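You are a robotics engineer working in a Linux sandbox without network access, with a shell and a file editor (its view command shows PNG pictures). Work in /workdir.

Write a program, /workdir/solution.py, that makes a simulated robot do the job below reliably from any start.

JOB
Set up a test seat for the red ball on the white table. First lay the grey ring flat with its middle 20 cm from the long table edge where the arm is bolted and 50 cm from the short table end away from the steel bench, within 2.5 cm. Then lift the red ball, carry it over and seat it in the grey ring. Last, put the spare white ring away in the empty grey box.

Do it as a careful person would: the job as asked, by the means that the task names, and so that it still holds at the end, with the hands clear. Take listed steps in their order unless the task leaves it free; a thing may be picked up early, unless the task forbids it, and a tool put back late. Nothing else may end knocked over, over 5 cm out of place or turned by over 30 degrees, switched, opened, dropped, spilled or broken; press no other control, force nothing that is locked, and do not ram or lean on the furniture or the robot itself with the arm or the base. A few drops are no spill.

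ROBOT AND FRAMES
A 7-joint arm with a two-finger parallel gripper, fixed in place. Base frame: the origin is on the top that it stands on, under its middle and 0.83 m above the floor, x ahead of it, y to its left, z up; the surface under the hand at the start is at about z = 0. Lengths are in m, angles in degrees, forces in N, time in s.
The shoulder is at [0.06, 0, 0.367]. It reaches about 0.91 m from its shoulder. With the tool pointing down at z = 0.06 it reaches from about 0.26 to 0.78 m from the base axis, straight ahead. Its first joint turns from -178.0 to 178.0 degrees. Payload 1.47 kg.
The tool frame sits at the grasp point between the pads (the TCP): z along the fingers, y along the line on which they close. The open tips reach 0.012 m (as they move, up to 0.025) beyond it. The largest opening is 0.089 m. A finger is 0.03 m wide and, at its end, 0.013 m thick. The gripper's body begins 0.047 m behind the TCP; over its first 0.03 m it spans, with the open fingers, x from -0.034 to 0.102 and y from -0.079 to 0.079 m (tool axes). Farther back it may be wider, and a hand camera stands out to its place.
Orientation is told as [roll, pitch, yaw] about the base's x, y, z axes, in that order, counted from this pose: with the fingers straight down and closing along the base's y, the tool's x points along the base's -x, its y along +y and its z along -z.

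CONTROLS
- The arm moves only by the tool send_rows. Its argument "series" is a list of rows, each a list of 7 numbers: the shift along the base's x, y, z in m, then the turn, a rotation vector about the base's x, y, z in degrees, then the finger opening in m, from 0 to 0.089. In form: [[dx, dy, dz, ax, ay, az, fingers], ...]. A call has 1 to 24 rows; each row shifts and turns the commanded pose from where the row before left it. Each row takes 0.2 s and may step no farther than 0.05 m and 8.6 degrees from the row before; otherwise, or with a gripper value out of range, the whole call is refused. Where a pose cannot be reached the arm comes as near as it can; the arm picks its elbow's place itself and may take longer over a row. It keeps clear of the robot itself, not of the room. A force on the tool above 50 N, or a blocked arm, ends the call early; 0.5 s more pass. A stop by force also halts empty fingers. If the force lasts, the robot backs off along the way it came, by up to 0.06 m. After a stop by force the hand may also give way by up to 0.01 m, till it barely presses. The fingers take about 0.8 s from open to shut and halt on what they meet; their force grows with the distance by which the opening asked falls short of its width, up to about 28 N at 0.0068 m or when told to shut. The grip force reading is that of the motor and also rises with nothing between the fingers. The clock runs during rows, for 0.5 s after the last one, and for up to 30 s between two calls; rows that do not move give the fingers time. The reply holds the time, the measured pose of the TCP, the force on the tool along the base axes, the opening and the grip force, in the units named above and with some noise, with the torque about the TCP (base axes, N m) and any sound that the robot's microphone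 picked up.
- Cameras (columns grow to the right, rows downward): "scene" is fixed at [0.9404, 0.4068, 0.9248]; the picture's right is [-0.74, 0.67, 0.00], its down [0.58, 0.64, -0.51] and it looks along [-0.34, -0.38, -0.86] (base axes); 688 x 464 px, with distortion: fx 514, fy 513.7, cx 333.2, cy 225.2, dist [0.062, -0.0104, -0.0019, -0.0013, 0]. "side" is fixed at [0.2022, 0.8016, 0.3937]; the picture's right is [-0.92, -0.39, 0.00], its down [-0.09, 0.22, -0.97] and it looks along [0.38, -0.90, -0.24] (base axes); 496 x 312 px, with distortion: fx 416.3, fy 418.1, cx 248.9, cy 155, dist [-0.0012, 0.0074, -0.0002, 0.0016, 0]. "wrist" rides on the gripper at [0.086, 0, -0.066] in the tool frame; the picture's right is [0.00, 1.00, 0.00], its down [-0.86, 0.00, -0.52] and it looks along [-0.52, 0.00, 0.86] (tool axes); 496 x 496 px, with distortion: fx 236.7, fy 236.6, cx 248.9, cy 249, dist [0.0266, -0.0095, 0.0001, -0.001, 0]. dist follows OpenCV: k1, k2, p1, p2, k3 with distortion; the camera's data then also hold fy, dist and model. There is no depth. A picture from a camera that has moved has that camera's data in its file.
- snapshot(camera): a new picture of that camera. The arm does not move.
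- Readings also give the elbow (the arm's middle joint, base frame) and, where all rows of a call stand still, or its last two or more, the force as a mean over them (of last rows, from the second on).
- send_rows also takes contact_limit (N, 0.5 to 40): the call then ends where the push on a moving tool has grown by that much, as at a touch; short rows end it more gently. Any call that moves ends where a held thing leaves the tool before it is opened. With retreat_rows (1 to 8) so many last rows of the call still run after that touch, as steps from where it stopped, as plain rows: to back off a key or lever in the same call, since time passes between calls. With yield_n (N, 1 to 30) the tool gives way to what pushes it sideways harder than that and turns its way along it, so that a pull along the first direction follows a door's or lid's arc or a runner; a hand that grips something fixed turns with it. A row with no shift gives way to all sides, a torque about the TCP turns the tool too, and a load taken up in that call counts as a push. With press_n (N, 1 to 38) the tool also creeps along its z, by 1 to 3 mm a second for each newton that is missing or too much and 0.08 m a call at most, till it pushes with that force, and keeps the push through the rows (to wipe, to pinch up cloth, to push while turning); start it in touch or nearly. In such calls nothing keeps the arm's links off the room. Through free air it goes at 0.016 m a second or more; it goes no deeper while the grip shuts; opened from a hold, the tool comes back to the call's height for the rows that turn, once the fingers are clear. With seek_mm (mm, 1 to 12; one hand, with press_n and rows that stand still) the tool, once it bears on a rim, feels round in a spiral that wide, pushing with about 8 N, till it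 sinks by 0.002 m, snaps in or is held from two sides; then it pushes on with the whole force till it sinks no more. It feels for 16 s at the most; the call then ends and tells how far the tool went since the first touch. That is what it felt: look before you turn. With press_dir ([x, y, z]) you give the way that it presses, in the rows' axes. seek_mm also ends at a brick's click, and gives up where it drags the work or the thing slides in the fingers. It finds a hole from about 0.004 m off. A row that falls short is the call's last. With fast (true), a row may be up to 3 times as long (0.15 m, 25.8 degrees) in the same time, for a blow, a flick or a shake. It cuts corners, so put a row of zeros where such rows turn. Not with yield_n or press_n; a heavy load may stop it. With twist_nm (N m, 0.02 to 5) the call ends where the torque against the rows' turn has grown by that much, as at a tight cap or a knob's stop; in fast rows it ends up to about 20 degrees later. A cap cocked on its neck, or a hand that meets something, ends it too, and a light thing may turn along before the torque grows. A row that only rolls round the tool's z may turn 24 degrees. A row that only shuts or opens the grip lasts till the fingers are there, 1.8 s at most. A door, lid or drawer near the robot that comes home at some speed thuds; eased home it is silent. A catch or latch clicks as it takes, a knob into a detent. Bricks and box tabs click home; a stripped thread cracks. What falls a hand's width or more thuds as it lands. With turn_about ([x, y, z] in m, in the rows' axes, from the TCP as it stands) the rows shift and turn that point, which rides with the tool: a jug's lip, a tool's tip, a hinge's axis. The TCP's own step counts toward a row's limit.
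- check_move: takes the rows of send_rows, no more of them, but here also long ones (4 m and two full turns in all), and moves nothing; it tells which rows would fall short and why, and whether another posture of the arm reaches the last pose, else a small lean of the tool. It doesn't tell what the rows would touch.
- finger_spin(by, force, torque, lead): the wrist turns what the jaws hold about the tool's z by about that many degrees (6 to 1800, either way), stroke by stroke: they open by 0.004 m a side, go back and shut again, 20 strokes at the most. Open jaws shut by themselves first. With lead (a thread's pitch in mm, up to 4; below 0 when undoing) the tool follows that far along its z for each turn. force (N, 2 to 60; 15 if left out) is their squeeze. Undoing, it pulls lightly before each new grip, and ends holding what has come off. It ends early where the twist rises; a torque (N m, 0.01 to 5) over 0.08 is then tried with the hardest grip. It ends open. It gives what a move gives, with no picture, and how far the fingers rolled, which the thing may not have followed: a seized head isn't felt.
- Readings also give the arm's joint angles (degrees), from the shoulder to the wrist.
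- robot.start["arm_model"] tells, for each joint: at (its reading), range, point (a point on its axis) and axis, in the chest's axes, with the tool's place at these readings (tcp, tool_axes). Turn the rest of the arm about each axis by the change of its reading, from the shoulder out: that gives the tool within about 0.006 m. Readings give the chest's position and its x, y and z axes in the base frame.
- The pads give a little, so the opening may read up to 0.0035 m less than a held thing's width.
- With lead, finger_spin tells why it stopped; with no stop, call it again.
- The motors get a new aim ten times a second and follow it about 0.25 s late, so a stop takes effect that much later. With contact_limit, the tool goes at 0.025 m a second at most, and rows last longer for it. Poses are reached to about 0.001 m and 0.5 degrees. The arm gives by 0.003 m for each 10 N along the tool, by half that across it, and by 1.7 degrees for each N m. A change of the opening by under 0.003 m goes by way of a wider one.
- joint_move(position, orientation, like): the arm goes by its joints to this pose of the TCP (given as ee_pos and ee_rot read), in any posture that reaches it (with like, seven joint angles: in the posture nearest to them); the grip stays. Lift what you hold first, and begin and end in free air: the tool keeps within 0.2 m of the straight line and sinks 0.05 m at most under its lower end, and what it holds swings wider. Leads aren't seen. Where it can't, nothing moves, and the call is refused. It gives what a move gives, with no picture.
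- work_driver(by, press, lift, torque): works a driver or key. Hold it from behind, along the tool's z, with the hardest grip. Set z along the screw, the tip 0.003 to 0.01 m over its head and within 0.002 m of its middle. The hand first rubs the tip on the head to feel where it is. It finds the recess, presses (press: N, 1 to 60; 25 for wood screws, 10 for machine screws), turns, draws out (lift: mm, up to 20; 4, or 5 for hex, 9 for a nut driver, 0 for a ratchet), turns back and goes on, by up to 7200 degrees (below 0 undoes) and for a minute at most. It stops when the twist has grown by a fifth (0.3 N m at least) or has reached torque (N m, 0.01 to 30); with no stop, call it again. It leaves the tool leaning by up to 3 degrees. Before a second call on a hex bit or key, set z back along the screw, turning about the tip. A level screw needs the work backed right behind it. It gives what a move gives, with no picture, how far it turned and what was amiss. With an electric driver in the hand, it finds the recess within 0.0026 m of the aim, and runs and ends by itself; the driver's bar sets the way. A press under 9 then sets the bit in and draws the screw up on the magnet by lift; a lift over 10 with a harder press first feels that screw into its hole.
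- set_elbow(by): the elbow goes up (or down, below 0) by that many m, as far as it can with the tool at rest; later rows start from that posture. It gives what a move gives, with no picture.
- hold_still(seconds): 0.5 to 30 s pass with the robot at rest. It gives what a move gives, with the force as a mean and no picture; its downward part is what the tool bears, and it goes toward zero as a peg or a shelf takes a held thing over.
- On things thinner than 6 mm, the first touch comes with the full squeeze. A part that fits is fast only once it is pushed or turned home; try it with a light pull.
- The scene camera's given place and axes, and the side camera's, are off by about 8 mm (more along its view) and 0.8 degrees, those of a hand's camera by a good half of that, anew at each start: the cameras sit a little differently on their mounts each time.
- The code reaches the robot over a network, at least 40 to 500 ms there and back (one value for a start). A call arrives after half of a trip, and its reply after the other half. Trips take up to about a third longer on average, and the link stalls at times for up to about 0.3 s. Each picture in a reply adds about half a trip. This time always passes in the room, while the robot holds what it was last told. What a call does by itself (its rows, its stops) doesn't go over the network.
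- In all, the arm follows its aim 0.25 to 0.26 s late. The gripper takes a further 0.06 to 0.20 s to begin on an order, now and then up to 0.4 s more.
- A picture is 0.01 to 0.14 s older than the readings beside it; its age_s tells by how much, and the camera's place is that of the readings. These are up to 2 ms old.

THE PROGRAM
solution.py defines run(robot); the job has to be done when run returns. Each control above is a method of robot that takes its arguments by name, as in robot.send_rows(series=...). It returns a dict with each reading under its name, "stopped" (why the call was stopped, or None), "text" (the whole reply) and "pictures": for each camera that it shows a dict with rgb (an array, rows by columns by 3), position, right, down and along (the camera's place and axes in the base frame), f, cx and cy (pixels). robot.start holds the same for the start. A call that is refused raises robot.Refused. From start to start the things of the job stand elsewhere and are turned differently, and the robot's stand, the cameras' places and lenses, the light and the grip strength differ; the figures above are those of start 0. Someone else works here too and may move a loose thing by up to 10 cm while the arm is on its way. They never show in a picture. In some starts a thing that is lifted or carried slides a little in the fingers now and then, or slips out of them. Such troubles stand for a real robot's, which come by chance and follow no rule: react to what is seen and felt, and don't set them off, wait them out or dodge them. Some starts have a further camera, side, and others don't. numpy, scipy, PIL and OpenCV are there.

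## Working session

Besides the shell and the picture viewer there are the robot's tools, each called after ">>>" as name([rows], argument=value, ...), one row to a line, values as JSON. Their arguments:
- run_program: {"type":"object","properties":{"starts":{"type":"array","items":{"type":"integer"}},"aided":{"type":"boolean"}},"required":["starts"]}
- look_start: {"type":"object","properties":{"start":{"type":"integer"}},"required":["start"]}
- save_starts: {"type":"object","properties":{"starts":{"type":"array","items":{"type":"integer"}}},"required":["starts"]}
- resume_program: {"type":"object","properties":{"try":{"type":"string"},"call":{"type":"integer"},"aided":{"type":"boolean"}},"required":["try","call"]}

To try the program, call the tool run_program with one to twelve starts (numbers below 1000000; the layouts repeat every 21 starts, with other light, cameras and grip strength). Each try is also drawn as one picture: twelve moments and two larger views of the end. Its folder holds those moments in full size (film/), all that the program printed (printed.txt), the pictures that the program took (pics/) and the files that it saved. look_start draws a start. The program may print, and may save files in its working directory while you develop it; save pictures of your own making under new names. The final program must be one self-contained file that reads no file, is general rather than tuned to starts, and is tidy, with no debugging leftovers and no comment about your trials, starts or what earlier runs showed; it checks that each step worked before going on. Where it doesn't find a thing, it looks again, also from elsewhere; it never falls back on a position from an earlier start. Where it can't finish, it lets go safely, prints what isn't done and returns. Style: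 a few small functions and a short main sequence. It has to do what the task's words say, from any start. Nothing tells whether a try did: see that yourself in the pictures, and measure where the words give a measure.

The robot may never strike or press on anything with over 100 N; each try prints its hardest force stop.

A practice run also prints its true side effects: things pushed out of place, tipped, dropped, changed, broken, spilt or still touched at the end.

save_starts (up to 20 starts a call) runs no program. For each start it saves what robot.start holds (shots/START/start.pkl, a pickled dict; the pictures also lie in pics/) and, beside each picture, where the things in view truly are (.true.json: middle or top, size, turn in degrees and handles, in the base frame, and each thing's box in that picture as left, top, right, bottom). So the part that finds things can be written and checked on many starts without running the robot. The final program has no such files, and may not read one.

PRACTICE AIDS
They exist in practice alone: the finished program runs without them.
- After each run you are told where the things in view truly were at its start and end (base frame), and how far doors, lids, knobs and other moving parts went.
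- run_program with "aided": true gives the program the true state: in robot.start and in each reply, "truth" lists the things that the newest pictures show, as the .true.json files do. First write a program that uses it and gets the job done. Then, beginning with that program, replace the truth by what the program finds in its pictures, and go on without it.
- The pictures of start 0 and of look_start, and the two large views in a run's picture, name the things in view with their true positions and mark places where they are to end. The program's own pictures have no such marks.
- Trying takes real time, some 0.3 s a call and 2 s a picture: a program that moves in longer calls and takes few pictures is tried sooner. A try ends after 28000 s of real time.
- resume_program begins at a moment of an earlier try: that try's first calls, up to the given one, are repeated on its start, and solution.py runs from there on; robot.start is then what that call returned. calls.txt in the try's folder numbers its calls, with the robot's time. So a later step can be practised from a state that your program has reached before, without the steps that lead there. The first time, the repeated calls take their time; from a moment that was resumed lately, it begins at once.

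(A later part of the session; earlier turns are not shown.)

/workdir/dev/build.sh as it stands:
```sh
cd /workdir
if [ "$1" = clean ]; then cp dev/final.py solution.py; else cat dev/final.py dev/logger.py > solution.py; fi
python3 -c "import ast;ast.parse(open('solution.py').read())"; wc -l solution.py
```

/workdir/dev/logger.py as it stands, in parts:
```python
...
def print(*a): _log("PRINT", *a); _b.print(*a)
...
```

>>> run_program(starts=[73,74,75,76,77,78,79,80,81,82,83,84])

```text
start 73: the program ran to its end; ended at 209 s after 91 calls; force stops 0; side effects: none; picture: runs/021_start73/film.png
truly, at the start (base frame, m): ball seat middle [0.649, -0.498, 0.004], turned 119.0 degrees; front strip of the white table top [0.212, -0.17, 0.0], turned 135.0 degrees; test ball middle [0.242, -0.12, 0.019], turned 174.0 degrees; grey ball seat top [0.649, -0.498, 0.005], turned 119.0 degrees; ball seat middle [0.231, -0.367, 0.004], turned 63.0 degrees; spare box top [0.57, -0.642, 0.004], turned -21.0 degrees
truly, at the end (base frame, m): ball seat middle [0.327, -0.377, 0.004], turned 137.0 degrees; front strip of the white table top [0.212, -0.17, 0.0], turned 135.0 degrees; test ball middle [0.327, -0.377, 0.024], turned 153.0 degrees; grey ball seat top [0.327, -0.377, 0.005], turned 137.0 degrees; ball seat middle [0.591, -0.638, 0.008], turned -5.0 degrees; spare box top [0.57, -0.642, 0.004], turned -21.0 degrees; test ball middle [0.071, -0.325, 0.023], turned 135.0 degrees; hose fitting middle [0.163, -0.46, 0.016], turned 158.0 degrees; hose fitting middle [0.205, -0.502, 0.016], turned 135.0 degrees; test ball middle [0.028, -0.283, 0.023], turned 135.0 degrees; hose fitting middle [0.134, -0.488, 0.016], turned -156.0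 degrees; hose fitting middle [0.177, -0.53, 0.016], turned -179.0 degrees; parts box middle [0.141, -0.523, 0.03], turned 134.0 degrees; test ball middle [-0.014, -0.24, 0.023], turned 135.0 degrees; ball tray middle [0.007, -0.304, 0.005], turned 135.0 degrees; hose fitting middle [0.106, -0.516, 0.016], turned -110.0 degrees
All three steps are done and checked.

start 74: the program ran to its end; ended at 195 s after 104 calls; force stops 0; side effects: none; picture: runs/021_start74/film.png
truly, at the start (base frame, m): ball seat middle [0.381, -0.435, 0.004], turned -39.0 degrees; front strip of the white table top [0.212, -0.17, 0.0], turned 135.0 degrees; test ball middle [0.253, -0.164, 0.019], turned 79.0 degrees; grey ball seat top [0.381, -0.435, 0.005], turned -39.0 degrees; ball seat middle [0.484, -0.385, 0.004], turned 80.0 degrees; spare box top [0.537, -0.681, 0.004], turned -93.0 degrees; test ball middle [0.071, -0.325, 0.023], turned 135.0 degrees; test ball middle [0.028, -0.283, 0.023], turned 135.0 degrees; hose fitting middle [0.163, -0.46, 0.016], turned 158.0 degrees; hose fitting middle [0.134, -0.488, 0.016], turned -156.0 degrees; ball tray middle [0.007, -0.304, 0.005], turned 135.0 degrees; test ball middle [-0.014, -0.24, 0.023], turned 135.0 degrees; hose fitting middle [0.205, -0.502, 0.016], turned 135.0 degrees; parts box middle [0.141, -0.523, 0.03], turned 134.0 degrees; hose fitting middle [0.106, -0.516, 0.016], turned -110.0 degrees; hose fitting middle [0.177, -0.53, 0.016], turned -179.0 degrees
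truly, at the end (base frame, m): ball seat middle [0.324, -0.378, 0.004], turned -40.0 degrees; front strip of the white table top [0.212, -0.17, 0.0], turned 135.0 degrees; test ball middle [0.324, -0.378, 0.024], turned 65.0 degrees; grey ball seat top [0.324, -0.378, 0.005], turned -40.0 degrees; ball seat middle [0.534, -0.694, 0.008], turned 89.0 degrees; spare box top [0.537, -0.681, 0.004], turned -93.0 degrees; test ball middle [0.071, -0.325, 0.023], turned 135.0 degrees; hose fitting middle [0.163, -0.46, 0.016], turned 158.0 degrees; hose fitting middle [0.205, -0.502, 0.016], turned 135.0 degrees; test ball middle [0.028, -0.283, 0.023], turned 135.0 degrees; hose fitting middle [0.134, -0.488, 0.016], turned -156.0 degrees; hose fitting middle [0.177, -0.53, 0.016], turned -179.0 degrees; parts box middle [0.141, -0.523, 0.03], turned 134.0 degrees; ball tray middle [0.007, -0.304, 0.005], turned 135.0 degrees; test ball middle [-0.014, -0.24, 0.023], turned 135.0 degrees; hose fitting middle [0.106, -0.516, 0.016], turned -110.0 degrees
Looking again, because the white ring slipped out of the fingers.
All three steps are done and checked.

start 75: the program ran to its end; ended at 177 s after 87 calls; force stops 0; side effects: none; picture: runs/021_start75/film.png
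truly, at the start (base frame, m): ball seat middle [0.735, 0.117, 0.004], turned 18.0 degrees; front strip of the white table top [0.27, 0.03, 0.0], turned 180.0 degrees; test ball middle [0.452, 0.054, 0.019], turned -79.0 degrees; grey ball seat top [0.735, 0.117, 0.005], turned 18.0 degrees; ball seat middle [0.293, 0.127, 0.004], turned -104.0 degrees; spare box top [0.883, -0.045, 0.004], turned -78.0 degrees; hose fitting middle [0.44, -0.25, 0.016], turned -111.0 degrees; parts box middle [0.47, -0.27, 0.03], turned 179.0 degrees; hose fitting middle [0.44, -0.29, 0.016], turned -65.0 degrees; hose fitting middle [0.44, -0.21, 0.016], turned -157.0 degrees; hose fitting middle [0.44, -0.33, 0.016], turned -19.0 degrees; hose fitting middle [0.5, -0.25, 0.016], turned -134.0 degrees; hose fitting middle [0.5, -0.29, 0.016], turned -88.0 degrees; hose fitting middle [0.5, -0.21, 0.016], turned 180.0 degrees; hose fitting middle [0.5, -0.33, 0.016], turned -42.0 degrees; test ball middle [0.28, -0.18, 0.023], turned 180.0 degrees
truly, at the end (base frame, m): ball seat middle [0.5, -0.037, 0.004], turned 8.0 degrees; front strip of the white table top [0.27, 0.03, 0.0], turned 180.0 degrees; test ball middle [0.5, -0.037, 0.024], turned -92.0 degrees; grey ball seat top [0.5, -0.037, 0.005], turned 8.0 degrees; ball seat middle [0.858, -0.059, 0.008], turned -139.0 degrees; spare box top [0.884, -0.046, 0.004], turned -78.0 degrees; test ball middle [0.28, -0.18, 0.023], turned 180.0 degrees; hose fitting middle [0.44, -0.21, 0.016], turned -157.0 degrees; test ball middle [0.22, -0.18, 0.023], turned 180.0 degrees; hose fitting middle [0.5, -0.21, 0.016], turned 180.0 degrees; hose fitting middle [0.44, -0.25, 0.016], turned -111.0 degrees; hose fitting middle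 [0.5, -0.25, 0.016], turned -134.0 degrees; parts box middle [0.47, -0.27, 0.03], turned 179.0 degrees; test ball middle [0.16, -0.18, 0.023], turned 180.0 degrees; ball tray middle [0.22, -0.21, 0.005], turned 180.0 degrees; hose fitting middle [0.44, -0.29, 0.016], turned -65.0 degrees
All three steps are done and checked.

start 76: the program ran to its end; ended at 192 s after 91 calls; force stops 0; side effects: none; picture: runs/021_start76/film.png
truly, at the start (base frame, m): ball seat middle [0.308, -0.357, 0.004], turned 41.0 degrees; front strip of the white table top [0.212, -0.24, 0.0], turned 135.0 degrees; test ball middle [0.192, -0.153, 0.019], turned -19.0 degrees; grey ball seat top [0.308, -0.357, 0.005], turned 41.0 degrees; ball seat middle [0.287, -0.269, 0.004], turned 70.0 degrees; spare box top [0.561, -0.624, 0.004], turned 105.0 degrees; test ball middle [0.071, -0.396, 0.023], turned 135.0 degrees; hose fitting middle [0.163, -0.53, 0.016], turned 158.0 degrees; hose fitting middle [0.205, -0.573, 0.016], turned 135.0 degrees; hose fitting middle [0.134, -0.559, 0.016], turned -156.0 degrees; test ball middle [0.028, -0.354, 0.023], turned 135.0 degrees; parts box middle [0.141, -0.594, 0.03], turned 134.0 degrees; hose fitting middle [0.177, -0.601, 0.016], turned -179.0 degrees; hose fitting middle [0.106, -0.587, 0.016], turned -110.0 degrees; ball tray middle [0.007, -0.375, 0.005], turned 135.0 degrees; hose fitting middle [0.148, -0.629, 0.016], turned -133.0 degrees
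truly, at the end (base frame, m): ball seat middle [0.327, -0.449, 0.004], turned 38.0 degrees; front strip of the white table top [0.212, -0.24, 0.0], turned 135.0 degrees; test ball middle [0.327, -0.449, 0.024], turned -28.0 degrees; grey ball seat top [0.327, -0.449, 0.005], turned 38.0 degrees; ball seat middle [0.576, -0.639, 0.008], turned 68.0 degrees; spare box top [0.561, -0.623, 0.004], turned 105.0 degrees; test ball middle [0.071, -0.396, 0.023], turned 135.0 degrees; test ball middle [0.028, -0.354, 0.023], turned 135.0 degrees; hose fitting middle [0.163, -0.53, 0.016], turned 158.0 degrees; test ball middle [-0.014, -0.311, 0.023], turned 135.0 degrees; ball tray middle [0.007, -0.375, 0.005], turned 135.0 degrees; hose fitting middle [0.205, -0.573, 0.016], turned 135.0 degrees; hose fitting middle [0.134, -0.559, 0.016], turned -156.0 degrees; parts box middle [0.141, -0.594, 0.03], turned 134.0 degrees; hose fitting middle [0.177, -0.601, 0.016], turned -179.0 degrees; hose fitting middle [0.106, -0.587, 0.016], turned -110.0 degrees
All three steps are done and checked.

start 77: the program ran to its end; ended at 223 s after 106 calls; force stops 0; side effects: none; picture: runs/021_start77/film.png
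truly, at the start (base frame, m): ball seat middle [0.849, -0.02, 0.004], turned 39.0 degrees; front strip of the white table top [0.27, 0.03, 0.0], turned 180.0 degrees; test ball middle [0.416, 0.014, 0.019], turned -6.0 degrees; grey ball seat top [0.849, -0.02, 0.005], turned 39.0 degrees; ball seat middle [0.226, -0.037, 0.004], turned 52.0 degrees; spare box top [0.905, -0.172, 0.004], turned 75.0 degrees; hose fitting middle [0.5, -0.21, 0.016], turned 180.0 degrees; hose fitting middle [0.44, -0.21, 0.016], turned -157.0 degrees; hose fitting middle [0.5, -0.25, 0.016], turned -134.0 degrees; hose fitting middle [0.44, -0.25, 0.016], turned -111.0 degrees; slot nut middle [0.61, -0.21, 0.008], turned -157.0 degrees; parts box middle [0.47, -0.27, 0.03], turned 179.0 degrees; test ball middle [0.28, -0.18, 0.023], turned 180.0 degrees; hose fitting middle [0.5, -0.29, 0.016], turned -88.0 degrees; hose fitting middle [0.44, -0.29, 0.016], turned -65.0 degrees; slot nut middle [0.61, -0.25, 0.008], turned -111.0 degrees
truly, at the end (base frame, m): ball seat middle [0.499, -0.037, 0.004], turned 39.0 degrees; front strip of the white table top [0.27, 0.03, 0.0], turned 180.0 degrees; test ball middle [0.499, -0.037, 0.024], turned -13.0 degrees; grey ball seat top [0.499, -0.037, 0.005], turned 39.0 degrees; ball seat middle [0.89, -0.171, 0.008], turned 3.0 degrees; spare box top [0.905, -0.172, 0.004], turned 75.0 degrees; test ball middle [0.28, -0.18, 0.023], turned 180.0 degrees; hose fitting middle [0.44, -0.21, 0.016], turned -157.0 degrees; hose fitting middle [0.5, -0.21, 0.016], turned 180.0 degrees; test ball middle [0.22, -0.18, 0.023], turned 180.0 degrees; hose fitting middle [0.44, -0.25, 0.016], turned -111.0 degrees; hose fitting middle [0.5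, -0.25, 0.016], turned -134.0 degrees; parts box middle [0.47, -0.27, 0.03], turned 179.0 degrees; test ball middle [0.16, -0.18, 0.023], turned 180.0 degrees; ball tray middle [0.22, -0.21, 0.005], turned 180.0 degrees; hose fitting middle [0.44, -0.29, 0.016], turned -65.0 degrees
Looking again, because the grey ring slipped out of the fingers.
All three steps are done and checked.

start 78: the program ran to its end; ended at 174 s after 89 calls; force stops 0; side effects: none; picture: runs/021_start78/film.png
truly, at the start (base frame, m): ball seat middle [0.483, 0.346, 0.004], turned 108.0 degrees; front strip of the white table top [0.205, 0.177, 0.0], turned -135.0 degrees; test ball middle [0.295, 0.204, 0.019], turned 25.0 degrees; grey ball seat top [0.483, 0.346, 0.005], turned 108.0 degrees; ball seat middle [0.18, 0.28, 0.004], turned -169.0 degrees; spare box top [0.721, 0.482, 0.004], turned -61.0 degrees; hose fitting middle [0.537, 0.17, 0.016], turned -135.0 degrees; hose fitting middle [0.495, 0.127, 0.016], turned -112.0 degrees; slot nut middle [0.615, 0.247, 0.008], turned -112.0 degrees; hose fitting middle [0.566, 0.141, 0.016], turned -89.0 degrees; slot nut middle [0.658, 0.29, 0.008], turned -135.0 degrees; hose fitting middle [0.523, 0.099, 0.016], turned -66.0 degrees; slot nut middle [0.643, 0.219, 0.008], turned -66.0 degrees; parts box middle [0.559, 0.106, 0.03], turned -136.0 degrees; parts box middle [0.679, 0.226, 0.03], turned -134.0 degrees; hose fitting middle [0.594, 0.113, 0.016], turned -43.0 degrees
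truly, at the end (base frame, m): ball seat middle [0.415, 0.289, 0.004], turned 109.0 degrees; front strip of the white table top [0.205, 0.177, 0.0], turned -135.0 degrees; test ball middle [0.415, 0.289, 0.024], turned 23.0 degrees; grey ball seat top [0.415, 0.289, 0.005], turned 109.0 degrees; ball seat middle [0.679, 0.456, 0.008], turned 169.0 degrees; spare box top [0.721, 0.482, 0.004], turned -61.0 degrees; test ball middle [0.361, 0.035, 0.023], turned -135.0 degrees; hose fitting middle [0.495, 0.127, 0.016], turned -112.0 degrees; hose fitting middle [0.537, 0.17, 0.016], turned -135.0 degrees; test ball middle [0.318, -0.007, 0.023], turned -135.0 degrees; hose fitting middle [0.523, 0.099, 0.016], turned -66.0 degrees; hose fitting middle [0.566, 0.141, 0.016], turned -89.0 degrees; parts box middle [0.559, 0.106, 0.03], turned -136.0 degrees; ball tray middle [0.339, -0.028, 0.005], turned -135.0 degrees; test ball middle [0.276, -0.049, 0.023], turned -135.0 degrees; hose fitting middle [0.552, 0.071, 0.016], turned -20.0 degrees
All three steps are done and checked.

start 79: the program ran to its end; ended at 177 s after 88 calls; force stops 0; side effects: none; picture: runs/021_start79/film.png
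truly, at the start (base frame, m): ball seat middle [0.399, 0.386, 0.004], turned -24.0 degrees; front strip of the white table top [0.24, 0.212, 0.0], turned -135.0 degrees; test ball middle [0.187, 0.281, 0.019], turned 21.0 degrees; grey ball seat top [0.399, 0.386, 0.005], turned -24.0 degrees; ball seat middle [0.33, 0.435, 0.004], turned -27.0 degrees; spare box top [0.588, 0.47, 0.004], turned 21.0 degrees; test ball middle [0.396, 0.071, 0.023], turned -135.0 degrees; hose fitting middle [0.53, 0.163, 0.016], turned -112.0 degrees; test ball middle [0.354, 0.028, 0.023], turned -135.0 degrees; hose fitting middle [0.559, 0.134, 0.016], turned -66.0 degrees; hose fitting middle [0.573, 0.205, 0.016], turned -135.0 degrees; parts box middle [0.594, 0.142, 0.03], turned -136.0 degrees; hose fitting middle [0.601, 0.177, 0.016], turned -89.0 degrees; ball tray middle [0.375, 0.007, 0.005], turned -135.0 degrees; hose fitting middle [0.587, 0.106, 0.016], turned -20.0 degrees; test ball middle [0.311, -0.014, 0.023], turned -135.0 degrees
truly, at the end (base frame, m): ball seat middle [0.452, 0.327, 0.004], turned -34.0 degrees; front strip of the white table top [0.24, 0.212, 0.0], turned -135.0 degrees; test ball middle [0.452, 0.327, 0.024], turned -4.0 degrees; grey ball seat top [0.452, 0.327, 0.005], turned -34.0 degrees; ball seat middle [0.588, 0.47, 0.008], turned -38.0 degrees; spare box top [0.588, 0.47, 0.004], turned 21.0 degrees; test ball middle [0.396, 0.071, 0.023], turned -135.0 degrees; test ball middle [0.354, 0.028, 0.023], turned -135.0 degrees; hose fitting middle [0.53, 0.163, 0.016], turned -112.0 degrees; test ball middle [0.311, -0.014, 0.023], turned -135.0 degrees; ball tray middle [0.375, 0.007, 0.005], turned -135.0 degrees; hose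 fitting middle [0.573, 0.205, 0.016], turned -135.0 degrees; hose fitting middle [0.559, 0.134, 0.016], turned -66.0 degrees; parts box middle [0.594, 0.142, 0.03], turned -136.0 degrees; hose fitting middle [0.601, 0.177, 0.016], turned -89.0 degrees; hose fitting middle [0.587, 0.106, 0.016], turned -20.0 degrees
All three steps are done and checked.

start 80: the program ran to its end; ended at 176 s after 90 calls; force stops 0; side effects: none; picture: runs/021_start80/film.png
truly, at the start (base frame, m): ball seat middle [0.655, -0.122, 0.004], turned 90.0 degrees; front strip of the white table top [0.32, -0.02, 0.0], turned 180.0 degrees; test ball middle [0.3, -0.139, 0.019], turned 90.0 degrees; grey ball seat top [0.655, -0.122, 0.005], turned 90.0 degrees; ball seat middle [0.277, 0.01, 0.004], turned -123.0 degrees; spare box top [0.895, -0.099, 0.004], turned 3.0 degrees; test ball middle [0.33, -0.23, 0.023], turned 180.0 degrees; hose fitting middle [0.49, -0.26, 0.016], turned -157.0 degrees; hose fitting middle [0.55, -0.26, 0.016], turned 180.0 degrees; hose fitting middle [0.49, -0.3, 0.016], turned -111.0 degrees; test ball middle [0.27, -0.23, 0.023], turned 180.0 degrees; hose fitting middle [0.55, -0.3, 0.016], turned -134.0 degrees; parts box middle [0.52, -0.32, 0.03], turned 179.0 degrees; hose fitting middle [0.49, -0.34, 0.016], turned -65.0 degrees; ball tray middle [0.27, -0.26, 0.005], turned 180.0 degrees; hose fitting middle [0.55, -0.34, 0.016], turned -88.0 degrees
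truly, at the end (base frame, m): ball seat middle [0.546, -0.092, 0.004], turned 107.0 degrees; front strip of the white table top [0.32, -0.02, 0.0], turned 180.0 degrees; test ball middle [0.546, -0.092, 0.024], turned 140.0 degrees; grey ball seat top [0.546, -0.092, 0.005], turned 107.0 degrees; ball seat middle [0.897, -0.078, 0.008], turned -139.0 degrees; spare box top [0.895, -0.099, 0.004], turned 3.0 degrees; test ball middle [0.33, -0.23, 0.023], turned 180.0 degrees; test ball middle [0.27, -0.23, 0.023], turned 180.0 degrees; hose fitting middle [0.49, -0.26, 0.016], turned -157.0 degrees; test ball middle [0.21, -0.23, 0.023], turned 180.0 degrees; ball tray middle [0.27, -0.26, 0.005], turned 180.0 degrees; hose fitting middle [0.55, -0.26, 0.016], turned 180.0 degrees; hose fitting middle [0.49, -0.3, 0.016], turned -111.0 degrees; parts box middle [0.52, -0.32, 0.03], turned 179.0 degrees; hose fitting middle [0.55, -0.3, 0.016], turned -134.0 degrees; hose fitting middle [0.49, -0.34, 0.016], turned -65.0 degrees
All three steps are done and checked.

start 81: the program ran to its end; ended at 176 s after 90 calls; force stops 0; side effects: none; picture: runs/021_start81/film.png
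truly, at the start (base frame, m): ball seat middle [0.732, -0.151, 0.004], turned 22.0 degrees; front strip of the white table top [0.32, -0.02, 0.0], turned 180.0 degrees; test ball middle [0.207, -0.07, 0.019], turned -24.0 degrees; grey ball seat top [0.732, -0.151, 0.005], turned 22.0 degrees; ball seat middle [0.534, 0.073, 0.004], turned 67.0 degrees; spare box top [0.92, -0.089, 0.004], turned -131.0 degrees
truly, at the end (base frame, m): ball seat middle [0.549, -0.091, 0.004], turned -51.0 degrees; front strip of the white table top [0.32, -0.02, 0.0], turned 180.0 degrees; test ball middle [0.549, -0.091, 0.024], turned -8.0 degrees; grey ball seat top [0.549, -0.091, 0.005], turned -51.0 degrees; ball seat middle [0.909, -0.075, 0.008], turned 48.0 degrees; spare box top [0.92, -0.089, 0.004], turned -131.0 degrees; test ball middle [0.33, -0.23, 0.023], turned 180.0 degrees; test ball middle [0.27, -0.23, 0.023], turned 180.0 degrees; hose fitting middle [0.49, -0.26, 0.016], turned -157.0 degrees; test ball middle [0.21, -0.23, 0.023], turned 180.0 degrees; ball tray middle [0.27, -0.26, 0.005], turned 180.0 degrees; hose fitting middle [0.55, -0.26, 0.016], turned 180.0 degrees; hose fitting middle [0.49, -0.3, 0.016], turned -111.0 degrees; parts box middle [0.52, -0.32, 0.03], turned 179.0 degrees; hose fitting middle [0.55, -0.3, 0.016], turned -134.0 degrees; hose fitting middle [0.49, -0.34, 0.016], turned -65.0 degrees
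All three steps are done and checked.

start 82: the program ran to its end; ended at 192 s after 89 calls; force stops 0; side effects: none; picture: runs/021_start82/film.png
truly, at the start (base frame, m): ball seat middle [0.437, -0.39, 0.004], turned 74.0 degrees; front strip of the white table top [0.212, -0.17, 0.0], turned 135.0 degrees; test ball middle [0.208, -0.12, 0.019], turned -147.0 degrees; grey ball seat top [0.437, -0.39, 0.005], turned 74.0 degrees; ball seat middle [0.389, -0.443, 0.004], turned 86.0 degrees; spare box top [0.613, -0.651, 0.004], turned -17.0 degrees
truly, at the end (base frame, m): ball seat middle [0.324, -0.381, 0.004], turned 125.0 degrees; front strip of the white table top [0.212, -0.17, 0.0], turned 135.0 degrees; test ball middle [0.324, -0.381, 0.024], turned -159.0 degrees; grey ball seat top [0.324, -0.381, 0.005], turned 125.0 degrees; ball seat middle [0.626, -0.642, 0.008], turned 79.0 degrees; spare box top [0.613, -0.651, 0.004], turned -17.0 degrees; test ball middle [0.071, -0.325, 0.023], turned 135.0 degrees; hose fitting middle [0.163, -0.46, 0.016], turned 158.0 degrees; hose fitting middle [0.205, -0.502, 0.016], turned 135.0 degrees; test ball middle [0.028, -0.283, 0.023], turned 135.0 degrees; hose fitting middle [0.134, -0.488, 0.016], turned -156.0 degrees; hose fitting middle [0.177, -0.53, 0.016], turned -179.0 degrees; parts box middle [0.141, -0.523, 0.03], turned 134.0 degrees; test ball middle [-0.014, -0.24, 0.023], turned 135.0 degrees; ball tray middle [0.007, -0.304, 0.005], turned 135.0 degrees; hose fitting middle [0.106, -0.516, 0.016], turned -110.0 degrees
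All three steps are done and checked.

start 83: the program ran to its end; ended at 173 s after 87 calls; force stops 0; side effects: none; picture: runs/021_start83/film.png
truly, at the start (base frame, m): ball seat middle [0.501, 0.139, 0.004], turned 144.0 degrees; front strip of the white table top [0.32, 0.03, 0.0], turned 180.0 degrees; test ball middle [0.263, 0.047, 0.019], turned -103.0 degrees; grey ball seat top [0.501, 0.139, 0.005], turned 144.0 degrees; ball seat middle [0.621, -0.068, 0.004], turned -162.0 degrees; spare box top [0.871, -0.084, 0.004], turned 174.0 degrees; test ball middle [0.33, -0.18, 0.023], turned 180.0 degrees; hose fitting middle [0.49, -0.21, 0.016], turned -157.0 degrees; hose fitting middle [0.49, -0.25, 0.016], turned -111.0 degrees; hose fitting middle [0.55, -0.21, 0.016], turned 180.0 degrees; parts box middle [0.52, -0.27, 0.03], turned 179.0 degrees; hose fitting middle [0.49, -0.29, 0.016], turned -65.0 degrees; test ball middle [0.27, -0.18, 0.023], turned 180.0 degrees; hose fitting middle [0.55, -0.25, 0.016], turned -134.0 degrees; hose fitting middle [0.55, -0.29, 0.016], turned -88.0 degrees; hose fitting middle [0.49, -0.33, 0.016], turned -19.0 degrees
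truly, at the end (base frame, m): ball seat middle [0.546, -0.037, 0.004], turned 122.0 degrees; front strip of the white table top [0.32, 0.03, 0.0], turned 180.0 degrees; test ball middle [0.546, -0.037, 0.024], turned -120.0 degrees; grey ball seat top [0.546, -0.037, 0.005], turned 122.0 degrees; ball seat middle [0.879, -0.083, 0.008], turned -131.0 degrees; spare box top [0.872, -0.084, 0.004], turned 174.0 degrees; test ball middle [0.33, -0.18, 0.023], turned 180.0 degrees; test ball middle [0.27, -0.18, 0.023], turned 180.0 degrees; hose fitting middle [0.49, -0.21, 0.016], turned -157.0 degrees; test ball middle [0.21, -0.18, 0.023], turned 180.0 degrees; ball tray middle [0.27, -0.21, 0.005], turned 180.0 degrees; hose fitting middle [0.55, -0.21, 0.016], turned 180.0 degrees; hose fitting middle [0.49, -0.25, 0.016], turned -111.0 degrees; parts box middle [0.52, -0.27, 0.03], turned 179.0 degrees; hose fitting middle [0.55, -0.25, 0.016], turned -134.0 degrees; hose fitting middle [0.49, -0.29, 0.016], turned -65.0 degrees
All three steps are done and checked.

start 84: the program ran to its end; ended at 168 s after 86 calls; force stops 0; side effects: none; picture: runs/021_start84/film.png
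truly, at the start (base frame, m): ball seat middle [0.721, 0.076, 0.004], turned 2.0 degrees; front strip of the white table top [0.37, 0.03, 0.0], turned 180.0 degrees; test ball middle [0.42, 0.1, 0.019], turned -18.0 degrees; grey ball seat top [0.721, 0.076, 0.005], turned 2.0 degrees; ball seat middle [0.276, 0.008, 0.004], turned -142.0 degrees; spare box top [0.902, 0.021, 0.004], turned -165.0 degrees
truly, at the end (base frame, m): ball seat middle [0.599, -0.037, 0.004], turned -10.0 degrees; front strip of the white table top [0.37, 0.03, 0.0], turned 180.0 degrees; test ball middle [0.599, -0.037, 0.024], turned -39.0 degrees; grey ball seat top [0.599, -0.037, 0.005], turned -10.0 degrees; ball seat middle [0.917, 0.022, 0.008], turned -133.0 degrees; spare box top [0.902, 0.021, 0.004], turned -165.0 degrees; test ball middle [0.38, -0.18, 0.023], turned 180.0 degrees; test ball middle [0.32, -0.18, 0.023], turned 180.0 degrees; test ball middle [0.26, -0.18, 0.023], turned 180.0 degrees; ball tray middle [0.32, -0.21, 0.005], turned 180.0 degrees; hose fitting middle [0.54, -0.21, 0.016], turned -157.0 degrees; hose fitting middle [0.54, -0.25, 0.016], turned -111.0 degrees; hose fitting middle [0.6, -0.21, 0.016], turned 180.0 degrees; puck middle [0.14, -0.18, 0.014], turned 180.0 degrees; parts box middle [0.57, -0.27, 0.03], turned 179.0 degrees
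All three steps are done and checked.
```

```bash
cd /workdir && cat > dev/meas.py <<'EOF'
import numpy as np, sys
# start: strip x, y, turn | ring x, y | ball x, y, z | white x, y, z | box x, y, turn
rows = [list(map(float, l.split())) for l in sys.stdin if l.strip()]
h = lambda d: np.array([np.cos(np.radians(d)), np.sin(np.radians(d))])
for s, sx, sy, t, rx, ry, bx, by, bz, wx, wy, wz, ox, oy, ot in rows:
    u, v = h(t + 180), h(t + 270)
    goal = np.array([sx, sy]) + 0.23 * u - 0.07 * v
    w = np.array([wx - ox, wy - oy])
    print(int(s), "ring off %.1f mm" % (1e3 * np.linalg.norm(goal - [rx, ry])), "ball off %.1f mm z %.3f" % (1e3 * np.hypot(bx - rx, by - ry), bz),
          "white in box (%.0f, %.0f) mm z %.3f" % (1e3 * w @ h(ot), 1e3 * w @ h(ot + 90), wz))
EOF
python3 dev/meas.py <<'EOF'
73 .212 -.17 135 .327 -.377 .327 -.377 .024 .591 -.638 .008 .57 -.642 -21
74 .212 -.17 135 .324 -.378 .324 -.378 .024 .534 -.694 .008 .537 -.681 -93
75 .27 .03 180 .5 -.037 .5 -.037 .024 .858 -.059 .008 .884 -.046 -78
76 .212 -.24 135 .327 -.449 .327 -.449 .024 .576 -.639 .008 .561 -.623 105
77 .27 .03 180 .499 -.037 .499 -.037 .024 .89 -.171 .008 .905 -.172 75
78 .205 .177 -135 .415 .289 .415 .289 .024 .679 .456 .008 .721 .482 -61
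79 .24 .212 -135 .452 .327 .452 .327 .024 .588 .47 .008 .588 .47 21
80 .32 -.02 180 .546 -.092 .546 -.092 .024 .897 -.078 .008 .895 -.099 3
81 .32 -.02 180 .549 -.091 .549 -.091 .024 .909 -.075 .008 .92 -.089 -131
82 .212 -.17 135 .324 -.381 .324 -.381 .024 .626 -.642 .008 .613 -.651 -17
83 .32 .03 180 .546 -.037 .546 -.037 .024 .879 -.083 .008 .872 -.084 174
84 .37 .03 180 .599 -.037 .599 -.037 .024 .917 .022 .008 .902 .021 -165
EOF
for s in 74 77; do echo == $s; grep -B4 -A3 "slipped" runs/021_start$s/log.txt | cut -c1-260; done
echo; grep -h "^MOVE" runs/021_start*/log.txt | grep -v " None F" | cut -c1-230 | head -50
```

```text
73 ring off 5.5 mm ball off 0.0 mm z 0.024 white in box (18, 11) mm z 0.008
74 ring off 4.3 mm ball off 0.0 mm z 0.024 white in box (13, -2) mm z 0.008
75 ring off 3.0 mm ball off 0.0 mm z 0.024 white in box (7, -28) mm z 0.008
76 ring off 3.6 mm ball off 0.0 mm z 0.024 white in box (-19, -10) mm z 0.008
77 ring off 3.2 mm ball off 0.0 mm z 0.024 white in box (-3, 15) mm z 0.008
78 ring off 2.4 mm ball off 0.0 mm z 0.024 white in box (2, -49) mm z 0.008
79 ring off 1.9 mm ball off 0.0 mm z 0.024 white in box (0, 0) mm z 0.008
80 ring off 4.5 mm ball off 0.0 mm z 0.024 white in box (3, 21) mm z 0.008
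81 ring off 1.4 mm ball off 0.0 mm z 0.024 white in box (-3, -17) mm z 0.008
82 ring off 1.6 mm ball off 0.0 mm z 0.024 white in box (10, 12) mm z 0.008
83 ring off 5.0 mm ball off 0.0 mm z 0.024 white in box (-7, -2) mm z 0.008
84 ring off 3.2 mm ball off 0.0 mm z 0.024 white in box (-15, 3) mm z 0.008
== 74
MOVE t130.4 [  0.483  -0.386   0.025 -42.404   0.   ] err [ 0.3  0.2  0.   0.2 -0.3] {'contact_limit': 4} None F[-0.3, -0.5, 0.1] w0.0619 J[-42  48   0 100   0  32   0] [] cpu 0.0
GRIP 0.0 w0.0421 f27.9 cpu 0.0
MOVE t134.1 [  0.483  -0.386   0.115 -42.404   0.   ] err [-1.4  1.2  2.3 -0.3 -0.1] {} None F[-0.2, 0.1, 0.5] w0.0421 J[-43  36   1 104  -1  41   1] [] cpu 0.0
MOVE t137.0 [  0.447  -0.557   0.133 -55.17   10.   ] err [ 4.3 17.1 -4.8  1.8 -1.1] {} stopped in row 12: the held thing left the tool; t F[-0.1, -0.2, -0.1] w0.0 J[-52  46  -2  86   3  39  -2] ['heard: thud'] cpu 0.0
PRINT Looking again, because the white ring slipped out of the fingers.
GRIP 0.089 w0.0884 f0.0 cpu 0.0
MOVE t141.0 [  0.538  -0.537   0.319 -45.063  31.   ] err [ 0.9 -0.9  0.3  0.   0. ] {} None F[-0.5, -0.1, 0.7] w0.0884 J[-49  30   0  90   4  30  -6] [] cpu 0.0
FIND_RINGS {'white ring': array([ 0.4681, -0.4707,  0.004 ])} cpu 0.8
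== 77
GRIP 0.0 w0.0412 f27.3 cpu 0.0
MOVE t65.2 [  0.791   0.016   0.118 -31.405  35.   ] err [-0.9  0.2  1.   0.1 -0. ] {} None F[0.8, -0.4, -0.2] w0.0412 J[  4  53  -1  82 -52  24  80] [] cpu 0.0
CHOOSE_POSE grey ring [  0.4955  -0.0352   0.0284 -34.9435  35.    ] stretch 0.301 room 0.023 cpu 0.2
MOVE t68.5 [  0.444   0.001   0.118 -34.943  35.   ] err [202.6   8.4  -0.1   2.4   0.1] {} stopped in row 11: the held thing left the tool; t F[0.8, 0.0, -0.2] w0.0 J[ 18  34 -19 116 -75  10 110] ['heard: thud'] cpu 0.0
PRINT Looking again, because the grey ring slipped out of the fingers.
GRIP 0.089 w0.0889 f0.2 cpu 0.0
MOVE t72.9 [ 0.76   0.002  0.319 -0.027 31.   ] err [-0.1  0.6  0.4  0.1 -0.1] {} None F[0.6, -0.3, 0.0] w0.0889 J[-23  29  27  95 -24  30  15] [] cpu 0.0
UNWIND t74.3 J[-1 26  1 96 -1 27  1] err [ 0.2  0.2  0.7  0.2 -0. ] cpu 0.0

MOVE t82.6 [  0.329  -0.383   0.021 -54.896  20.   ] err [-0.6  2.3  7.3 -0.   0.2] {'touch_ends': True, 'contact_limit': 2} stopped in row 4: the force on the tool changed by F[0.7, -0.5, 0.0] w0.0413 J[-46  38 -15 139 -31 -18  3
MOVE t132.7 [  0.327  -0.378   0.03  -54.756   0.   ] err [-0.3 -0.3  3.  -0.   0. ] {'touch_ends': True, 'contact_limit': 2} stopped in row 4: the force on the tool changed by F[0.4, 0.3, -0.1] w0.0371 J[-54  34  -1 128   1  18  
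MOVE t63.8 [  0.324  -0.379   0.017 -55.129   0.   ] err [ 0.5  2.5  7.3 -0.4  0.2] {'touch_ends': True, 'contact_limit': 2} stopped in row 4: the force on the tool changed by F[0.5, 0.2, 0.6] w0.0401 J[-40  36 -12 128  22  18 -15
MOVE t103.2 [  0.323  -0.378   0.029 -55.078   0.   ] err [0.4 0.3 8.  0.1 0.2] {'touch_ends': True, 'contact_limit': 2} stopped in row 4: the force on the tool changed by F[-0.2, -0.1, 0.9] w0.0376 J[-40  34 -13 128  22  20 -16] 
MOVE t137.0 [  0.447  -0.557   0.133 -55.17   10.   ] err [ 4.3 17.1 -4.8  1.8 -1.1] {} stopped in row 12: the held thing left the tool; t F[-0.1, -0.2, -0.1] w0.0 J[-52  46  -2  86   3  39  -2] ['heard: thud'] cpu 0.0
MOVE t66.8 [ 0.5   -0.039  0.017 -5.067  0.   ] err [ 0.2 -0.5  9.3 -0.  -0.1] {'touch_ends': True, 'contact_limit': 2} stopped in row 4: the force on the tool changed by F[-0.3, 0.1, 0.1] w0.0409 J[ -8  33   2 132  -6  15   5] []
MOVE t107.7 [ 0.501 -0.039  0.027 -5.016  0.   ] err [-0.2  2.   9.   0.1  0.2] {'touch_ends': True, 'contact_limit': 2} stopped in row 4: the force on the tool changed by F[-0.2, 0.5, -0.8] w0.0375 J[ -9  31   3 133  -7  16   6] 
MOVE t162.3 [ 0.855 -0.058  0.031 -4.189 25.   ] err [-2.4  0.2  4.9 -0.   0. ] {'touch_ends': True, 'contact_limit': 2} stopped in row 3: the force on the tool changed by F[0.1, 0.4, 0.8] w0.0405 J[-7 81  6 44 -9 30  4] [] cpu 0.
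MOVE t74.4 [  0.325  -0.447   0.017 -59.302   0.   ] err [0.1 1.2 7.3 0.  0.2] {'touch_ends': True, 'contact_limit': 2} stopped in row 4: the force on the tool changed by F[-0.2, 0.4, 1.5] w0.0417 J[-57  41  -2 115   2  24  -2] []
MOVE t121.5 [  0.326  -0.448   0.031 -59.211   0.   ] err [-0.5 -0.6  7.8  0.   0.1] {'touch_ends': True, 'contact_limit': 2} stopped in row 4: the force on the tool changed by F[0.6, 0.4, 1.2] w0.0378 J[-67  40   8 115 -11  26   
MOVE t176.1 [  0.569  -0.631   0.03  -51.091  30.   ] err [-2.   2.4  5.7 -0.2  0. ] {'touch_ends': True, 'contact_limit': 2} stopped in row 3: the force on the tool changed by F[0.1, -0.1, 0.6] w0.0421 J[-52  82   2  44  -3  23  
MOVE t68.5 [  0.444   0.001   0.118 -34.943  35.   ] err [202.6   8.4  -0.1   2.4   0.1] {} stopped in row 11: the held thing left the tool; t F[0.8, 0.0, -0.2] w0.0 J[ 18  34 -19 116 -75  10 110] ['heard: thud'] cpu 0.0
MOVE t109.2 [ 0.499 -0.038  0.017 -4.943  0.   ] err [-0.6  0.2  7.3 -0.2 -0.1] {'touch_ends': True, 'contact_limit': 2} stopped in row 4: the force on the tool changed by F[0.0, 0.8, 0.6] w0.0406 J[ -3  33  -1 132   3  14  -2] []
MOVE t150.4 [ 0.499 -0.037  0.027 -4.852  0.   ] err [ 0.4 -0.3  8.2 -0.  -0. ] {'touch_ends': True, 'contact_limit': 2} stopped in row 4: the force on the tool changed by F[1.1, 0.6, 0.6] w0.0374 J[ -2  31  -2 133   4  16  -3] []
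MOVE t64.9 [ 0.415  0.289  0.017 39.189  0.   ] err [ 0.1 -2.1  8.1 -0.2  0. ] {'touch_ends': True, 'contact_limit': 2} stopped in row 4: the force on the tool changed by F[-1.0, -0.8, -0.2] w0.0409 J[ 34  35   4 129  -7  17   5] 
MOVE t103.9 [ 0.417  0.289  0.027 39.034  0.   ] err [-1.   1.6 10.1  0.4 -0. ] {'touch_ends': True, 'contact_limit': 2} stopped in row 4: the force on the tool changed by F[-0.1, 0.2, -0.5] w0.0373 J[ 29  33   8 129 -15  19  11] 
MOVE t157.9 [ 0.674  0.455  0.032 36.51  15.   ] err [-2.  -2.5  1.2  0.1 -0.2] {'touch_ends': True, 'contact_limit': 2} stopped in row 3: the force on the tool changed by F[-0.3, 0.7, -0.4] w0.0412 J[ 30  78  15  46 -20  42   8] 
MOVE t67.7 [ 0.451  0.324  0.017 39.671  0.   ] err [ 0.5  0.9  8.1 -0.1  0.2] {'touch_ends': True, 'contact_limit': 2} stopped in row 4: the force on the tool changed by F[0.3, -1.1, 0.7] w0.0409 J[ 34  40   5 117  -8  23   6] []
MOVE t111.0 [ 0.452  0.325  0.027 39.587  0.   ] err [-0.1 -0.   5.1  0.   0.1] {'touch_ends': True, 'contact_limit': 2} stopped in row 4: the force on the tool changed by F[0.4, 0.6, 0.9] w0.0376 J[ 30  39   9 117 -14  24  10] []
MOVE t67.3 [  0.547  -0.091   0.017 -10.61    0.   ] err [0.2 0.3 7.7 0.2 0.3] {'touch_ends': True, 'contact_limit': 2} stopped in row 4: the force on the tool changed by F[0.1, -1.1, 0.8] w0.0419 J[-14  39   3 120  -5  21   3] []
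MOVE t108.4 [  0.547  -0.092   0.027 -10.799   0.   ] err [-0.3 -0.3  8.2  0.2 -0.3] {'touch_ends': True, 'contact_limit': 2} stopped in row 4: the force on the tool changed by F[0.2, 0.0, 0.7] w0.0375 J[-33  40  20 119 -30  26  2
MOVE t68.9 [  0.547  -0.09    0.017 -10.444   0.   ] err [-0.1  0.8  7.6 -0.1  0.1] {'touch_ends': True, 'contact_limit': 2} stopped in row 3: the force on the tool changed by F[-0.5, 0.8, 0.5] w0.0414 J[  8  40 -16 119  27  24 -1
MOVE t111.7 [  0.546  -0.091   0.032 -10.539   0.   ] err [0.3 0.7 8.9 0.1 0.1] {'touch_ends': True, 'contact_limit': 2} stopped in row 4: the force on the tool changed by F[0.4, 0.0, -1.5] w0.0377 J[-12  36   2 121  -3  23   2] [
MOVE t74.7 [  0.325  -0.379   0.017 -55.028   0.   ] err [-0.4 -0.7  8.1  0.2  0. ] {'touch_ends': True, 'contact_limit': 2} stopped in row 4: the force on the tool changed by F[-0.6, 0.3, 1.0] w0.0421 J[-59  35   3 128  -6  17   
MOVE t120.7 [  0.324  -0.381   0.031 -55.273   0.   ] err [-0.1 -0.4  7.4 -0.1  0.1] {'touch_ends': True, 'contact_limit': 2} stopped in row 4: the force on the tool changed by F[0.6, -0.1, -0.8] w0.0376 J[-64  33   7 128 -12  19 
MOVE t64.8 [ 0.549 -0.038  0.017 -4.444  0.   ] err [-0.   0.7  7.2 -0.2  0. ] {'touch_ends': True, 'contact_limit': 2} stopped in row 4: the force on the tool changed by F[0.2, 0.1, 0.7] w0.0418 J[ -8  38   3 121  -5  20   4] [] 
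MOVE t107.0 [ 0.549 -0.036  0.031 -4.197  0.   ] err [ 1.  -1.   9.6  0.2  0.3] {'touch_ends': True, 'contact_limit': 2} stopped in row 4: the force on the tool changed by F[-0.7, 0.1, 0.2] w0.0377 J[ -8  36   3 122  -5  22   3] [
MOVE t157.2 [ 0.872 -0.083  0.031 -5.832 35.   ] err [-4.6 -0.6  5.8 -0.1  0.2] {'touch_ends': True, 'contact_limit': 2} stopped in row 3: the force on the tool changed by F[0.2, 0.5, -0.5] w0.0415 J[-11  82  10  49 -21  15  11] [
MOVE t62.1 [ 0.598 -0.037  0.017 -3.974  0.   ] err [ 0.7  0.1  8.2 -0.1 -0.1] {'touch_ends': True, 'contact_limit': 2} stopped in row 4: the force on the tool changed by F[0.7, 1.0, 0.1] w0.042 J[ -7  44   3 109  -5  27   4] [] c
MOVE t101.2 [ 0.598 -0.036  0.027 -3.7    0.   ] err [-0.3  0.5  4.9  0.1  0.2] {'touch_ends': True, 'contact_limit': 2} stopped in row 4: the force on the tool changed by F[-0.5, -0.8, 0.3] w0.0376 J[ -6  42   2 110  -4  27   3] 
```

View /workdir/runs/021_start77/film.png

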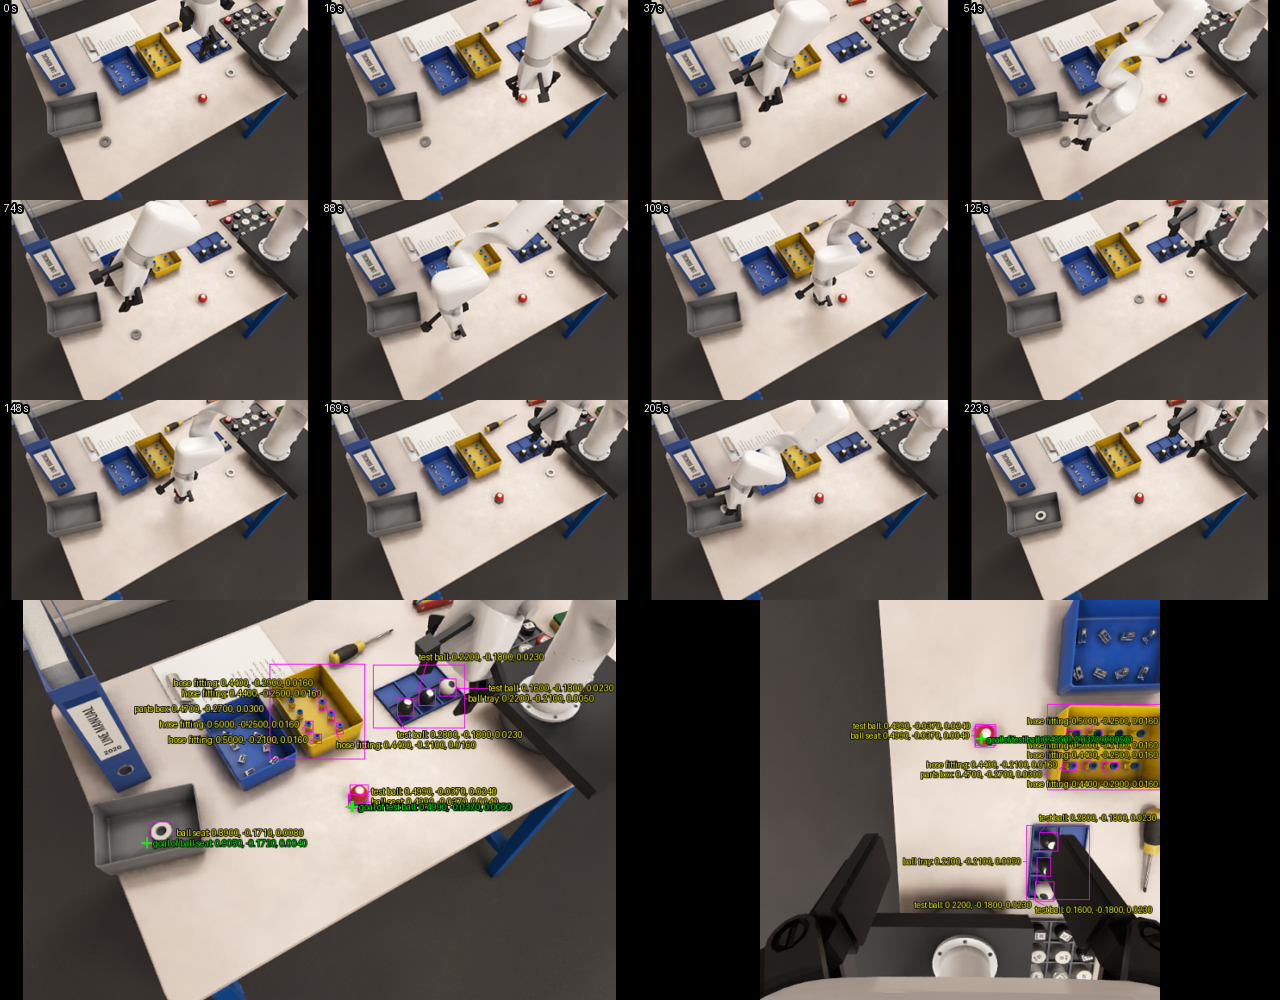

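```bash
cd /workdir && sh dev/build.sh clean && cmp solution.py dev/final.py && (python3 -m pyflakes solution.py 2>&1 | head); awk 'length>124{print FILENAME": "FNR": "length}' solution.py; grep -nE "open\(|truth|debug|TODO|\bstart[0-9]|trial|\.save|imwrite|pickle" solution.py; python3 - <<'EOF'
import ast,collections
src=open('/workdir/solution.py').read(); t=ast.parse(src)
names=collections.Counter(n.id for n in ast.walk(t) if isinstance(n,ast.Name) and isinstance(n.ctx,ast.Load))
names+=collections.Counter(n.attr for n in ast.walk(t) if isinstance(n,ast.Attribute))
defs=[n for n in ast.walk(t) if isinstance(n,(ast.FunctionDef,ast.ClassDef))]
print("unused defs:",[d.name for d in defs if not names[d.name]])
consts=[x.id for n in t.body if isinstance(n,ast.Assign) for tg in n.targets for x in ast.walk(tg) if isinstance(x,ast.Name)]
print("unused consts:",[c for c in consts if not names[c]])
print("longest:",sorted(((d.end_lineno-d.lineno+1,d.name) for d in defs if isinstance(d,ast.FunctionDef)),reverse=True)[:6])
EOF
md5sum solution.py
```

```text
775 solution.py
python3.13: No module named pyflakes
unused defs: ['run', '__init__', '__init__', '__init__']
unused consts: []
longest: [(21, 'find_ball'), (21, 'calibrate'), (20, 'find_rings'), (19, 'survey'), (19, 'find_box'), (18, 'move')]
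dcdce833b14b8cabb38e920051c0f188  solution.py
```

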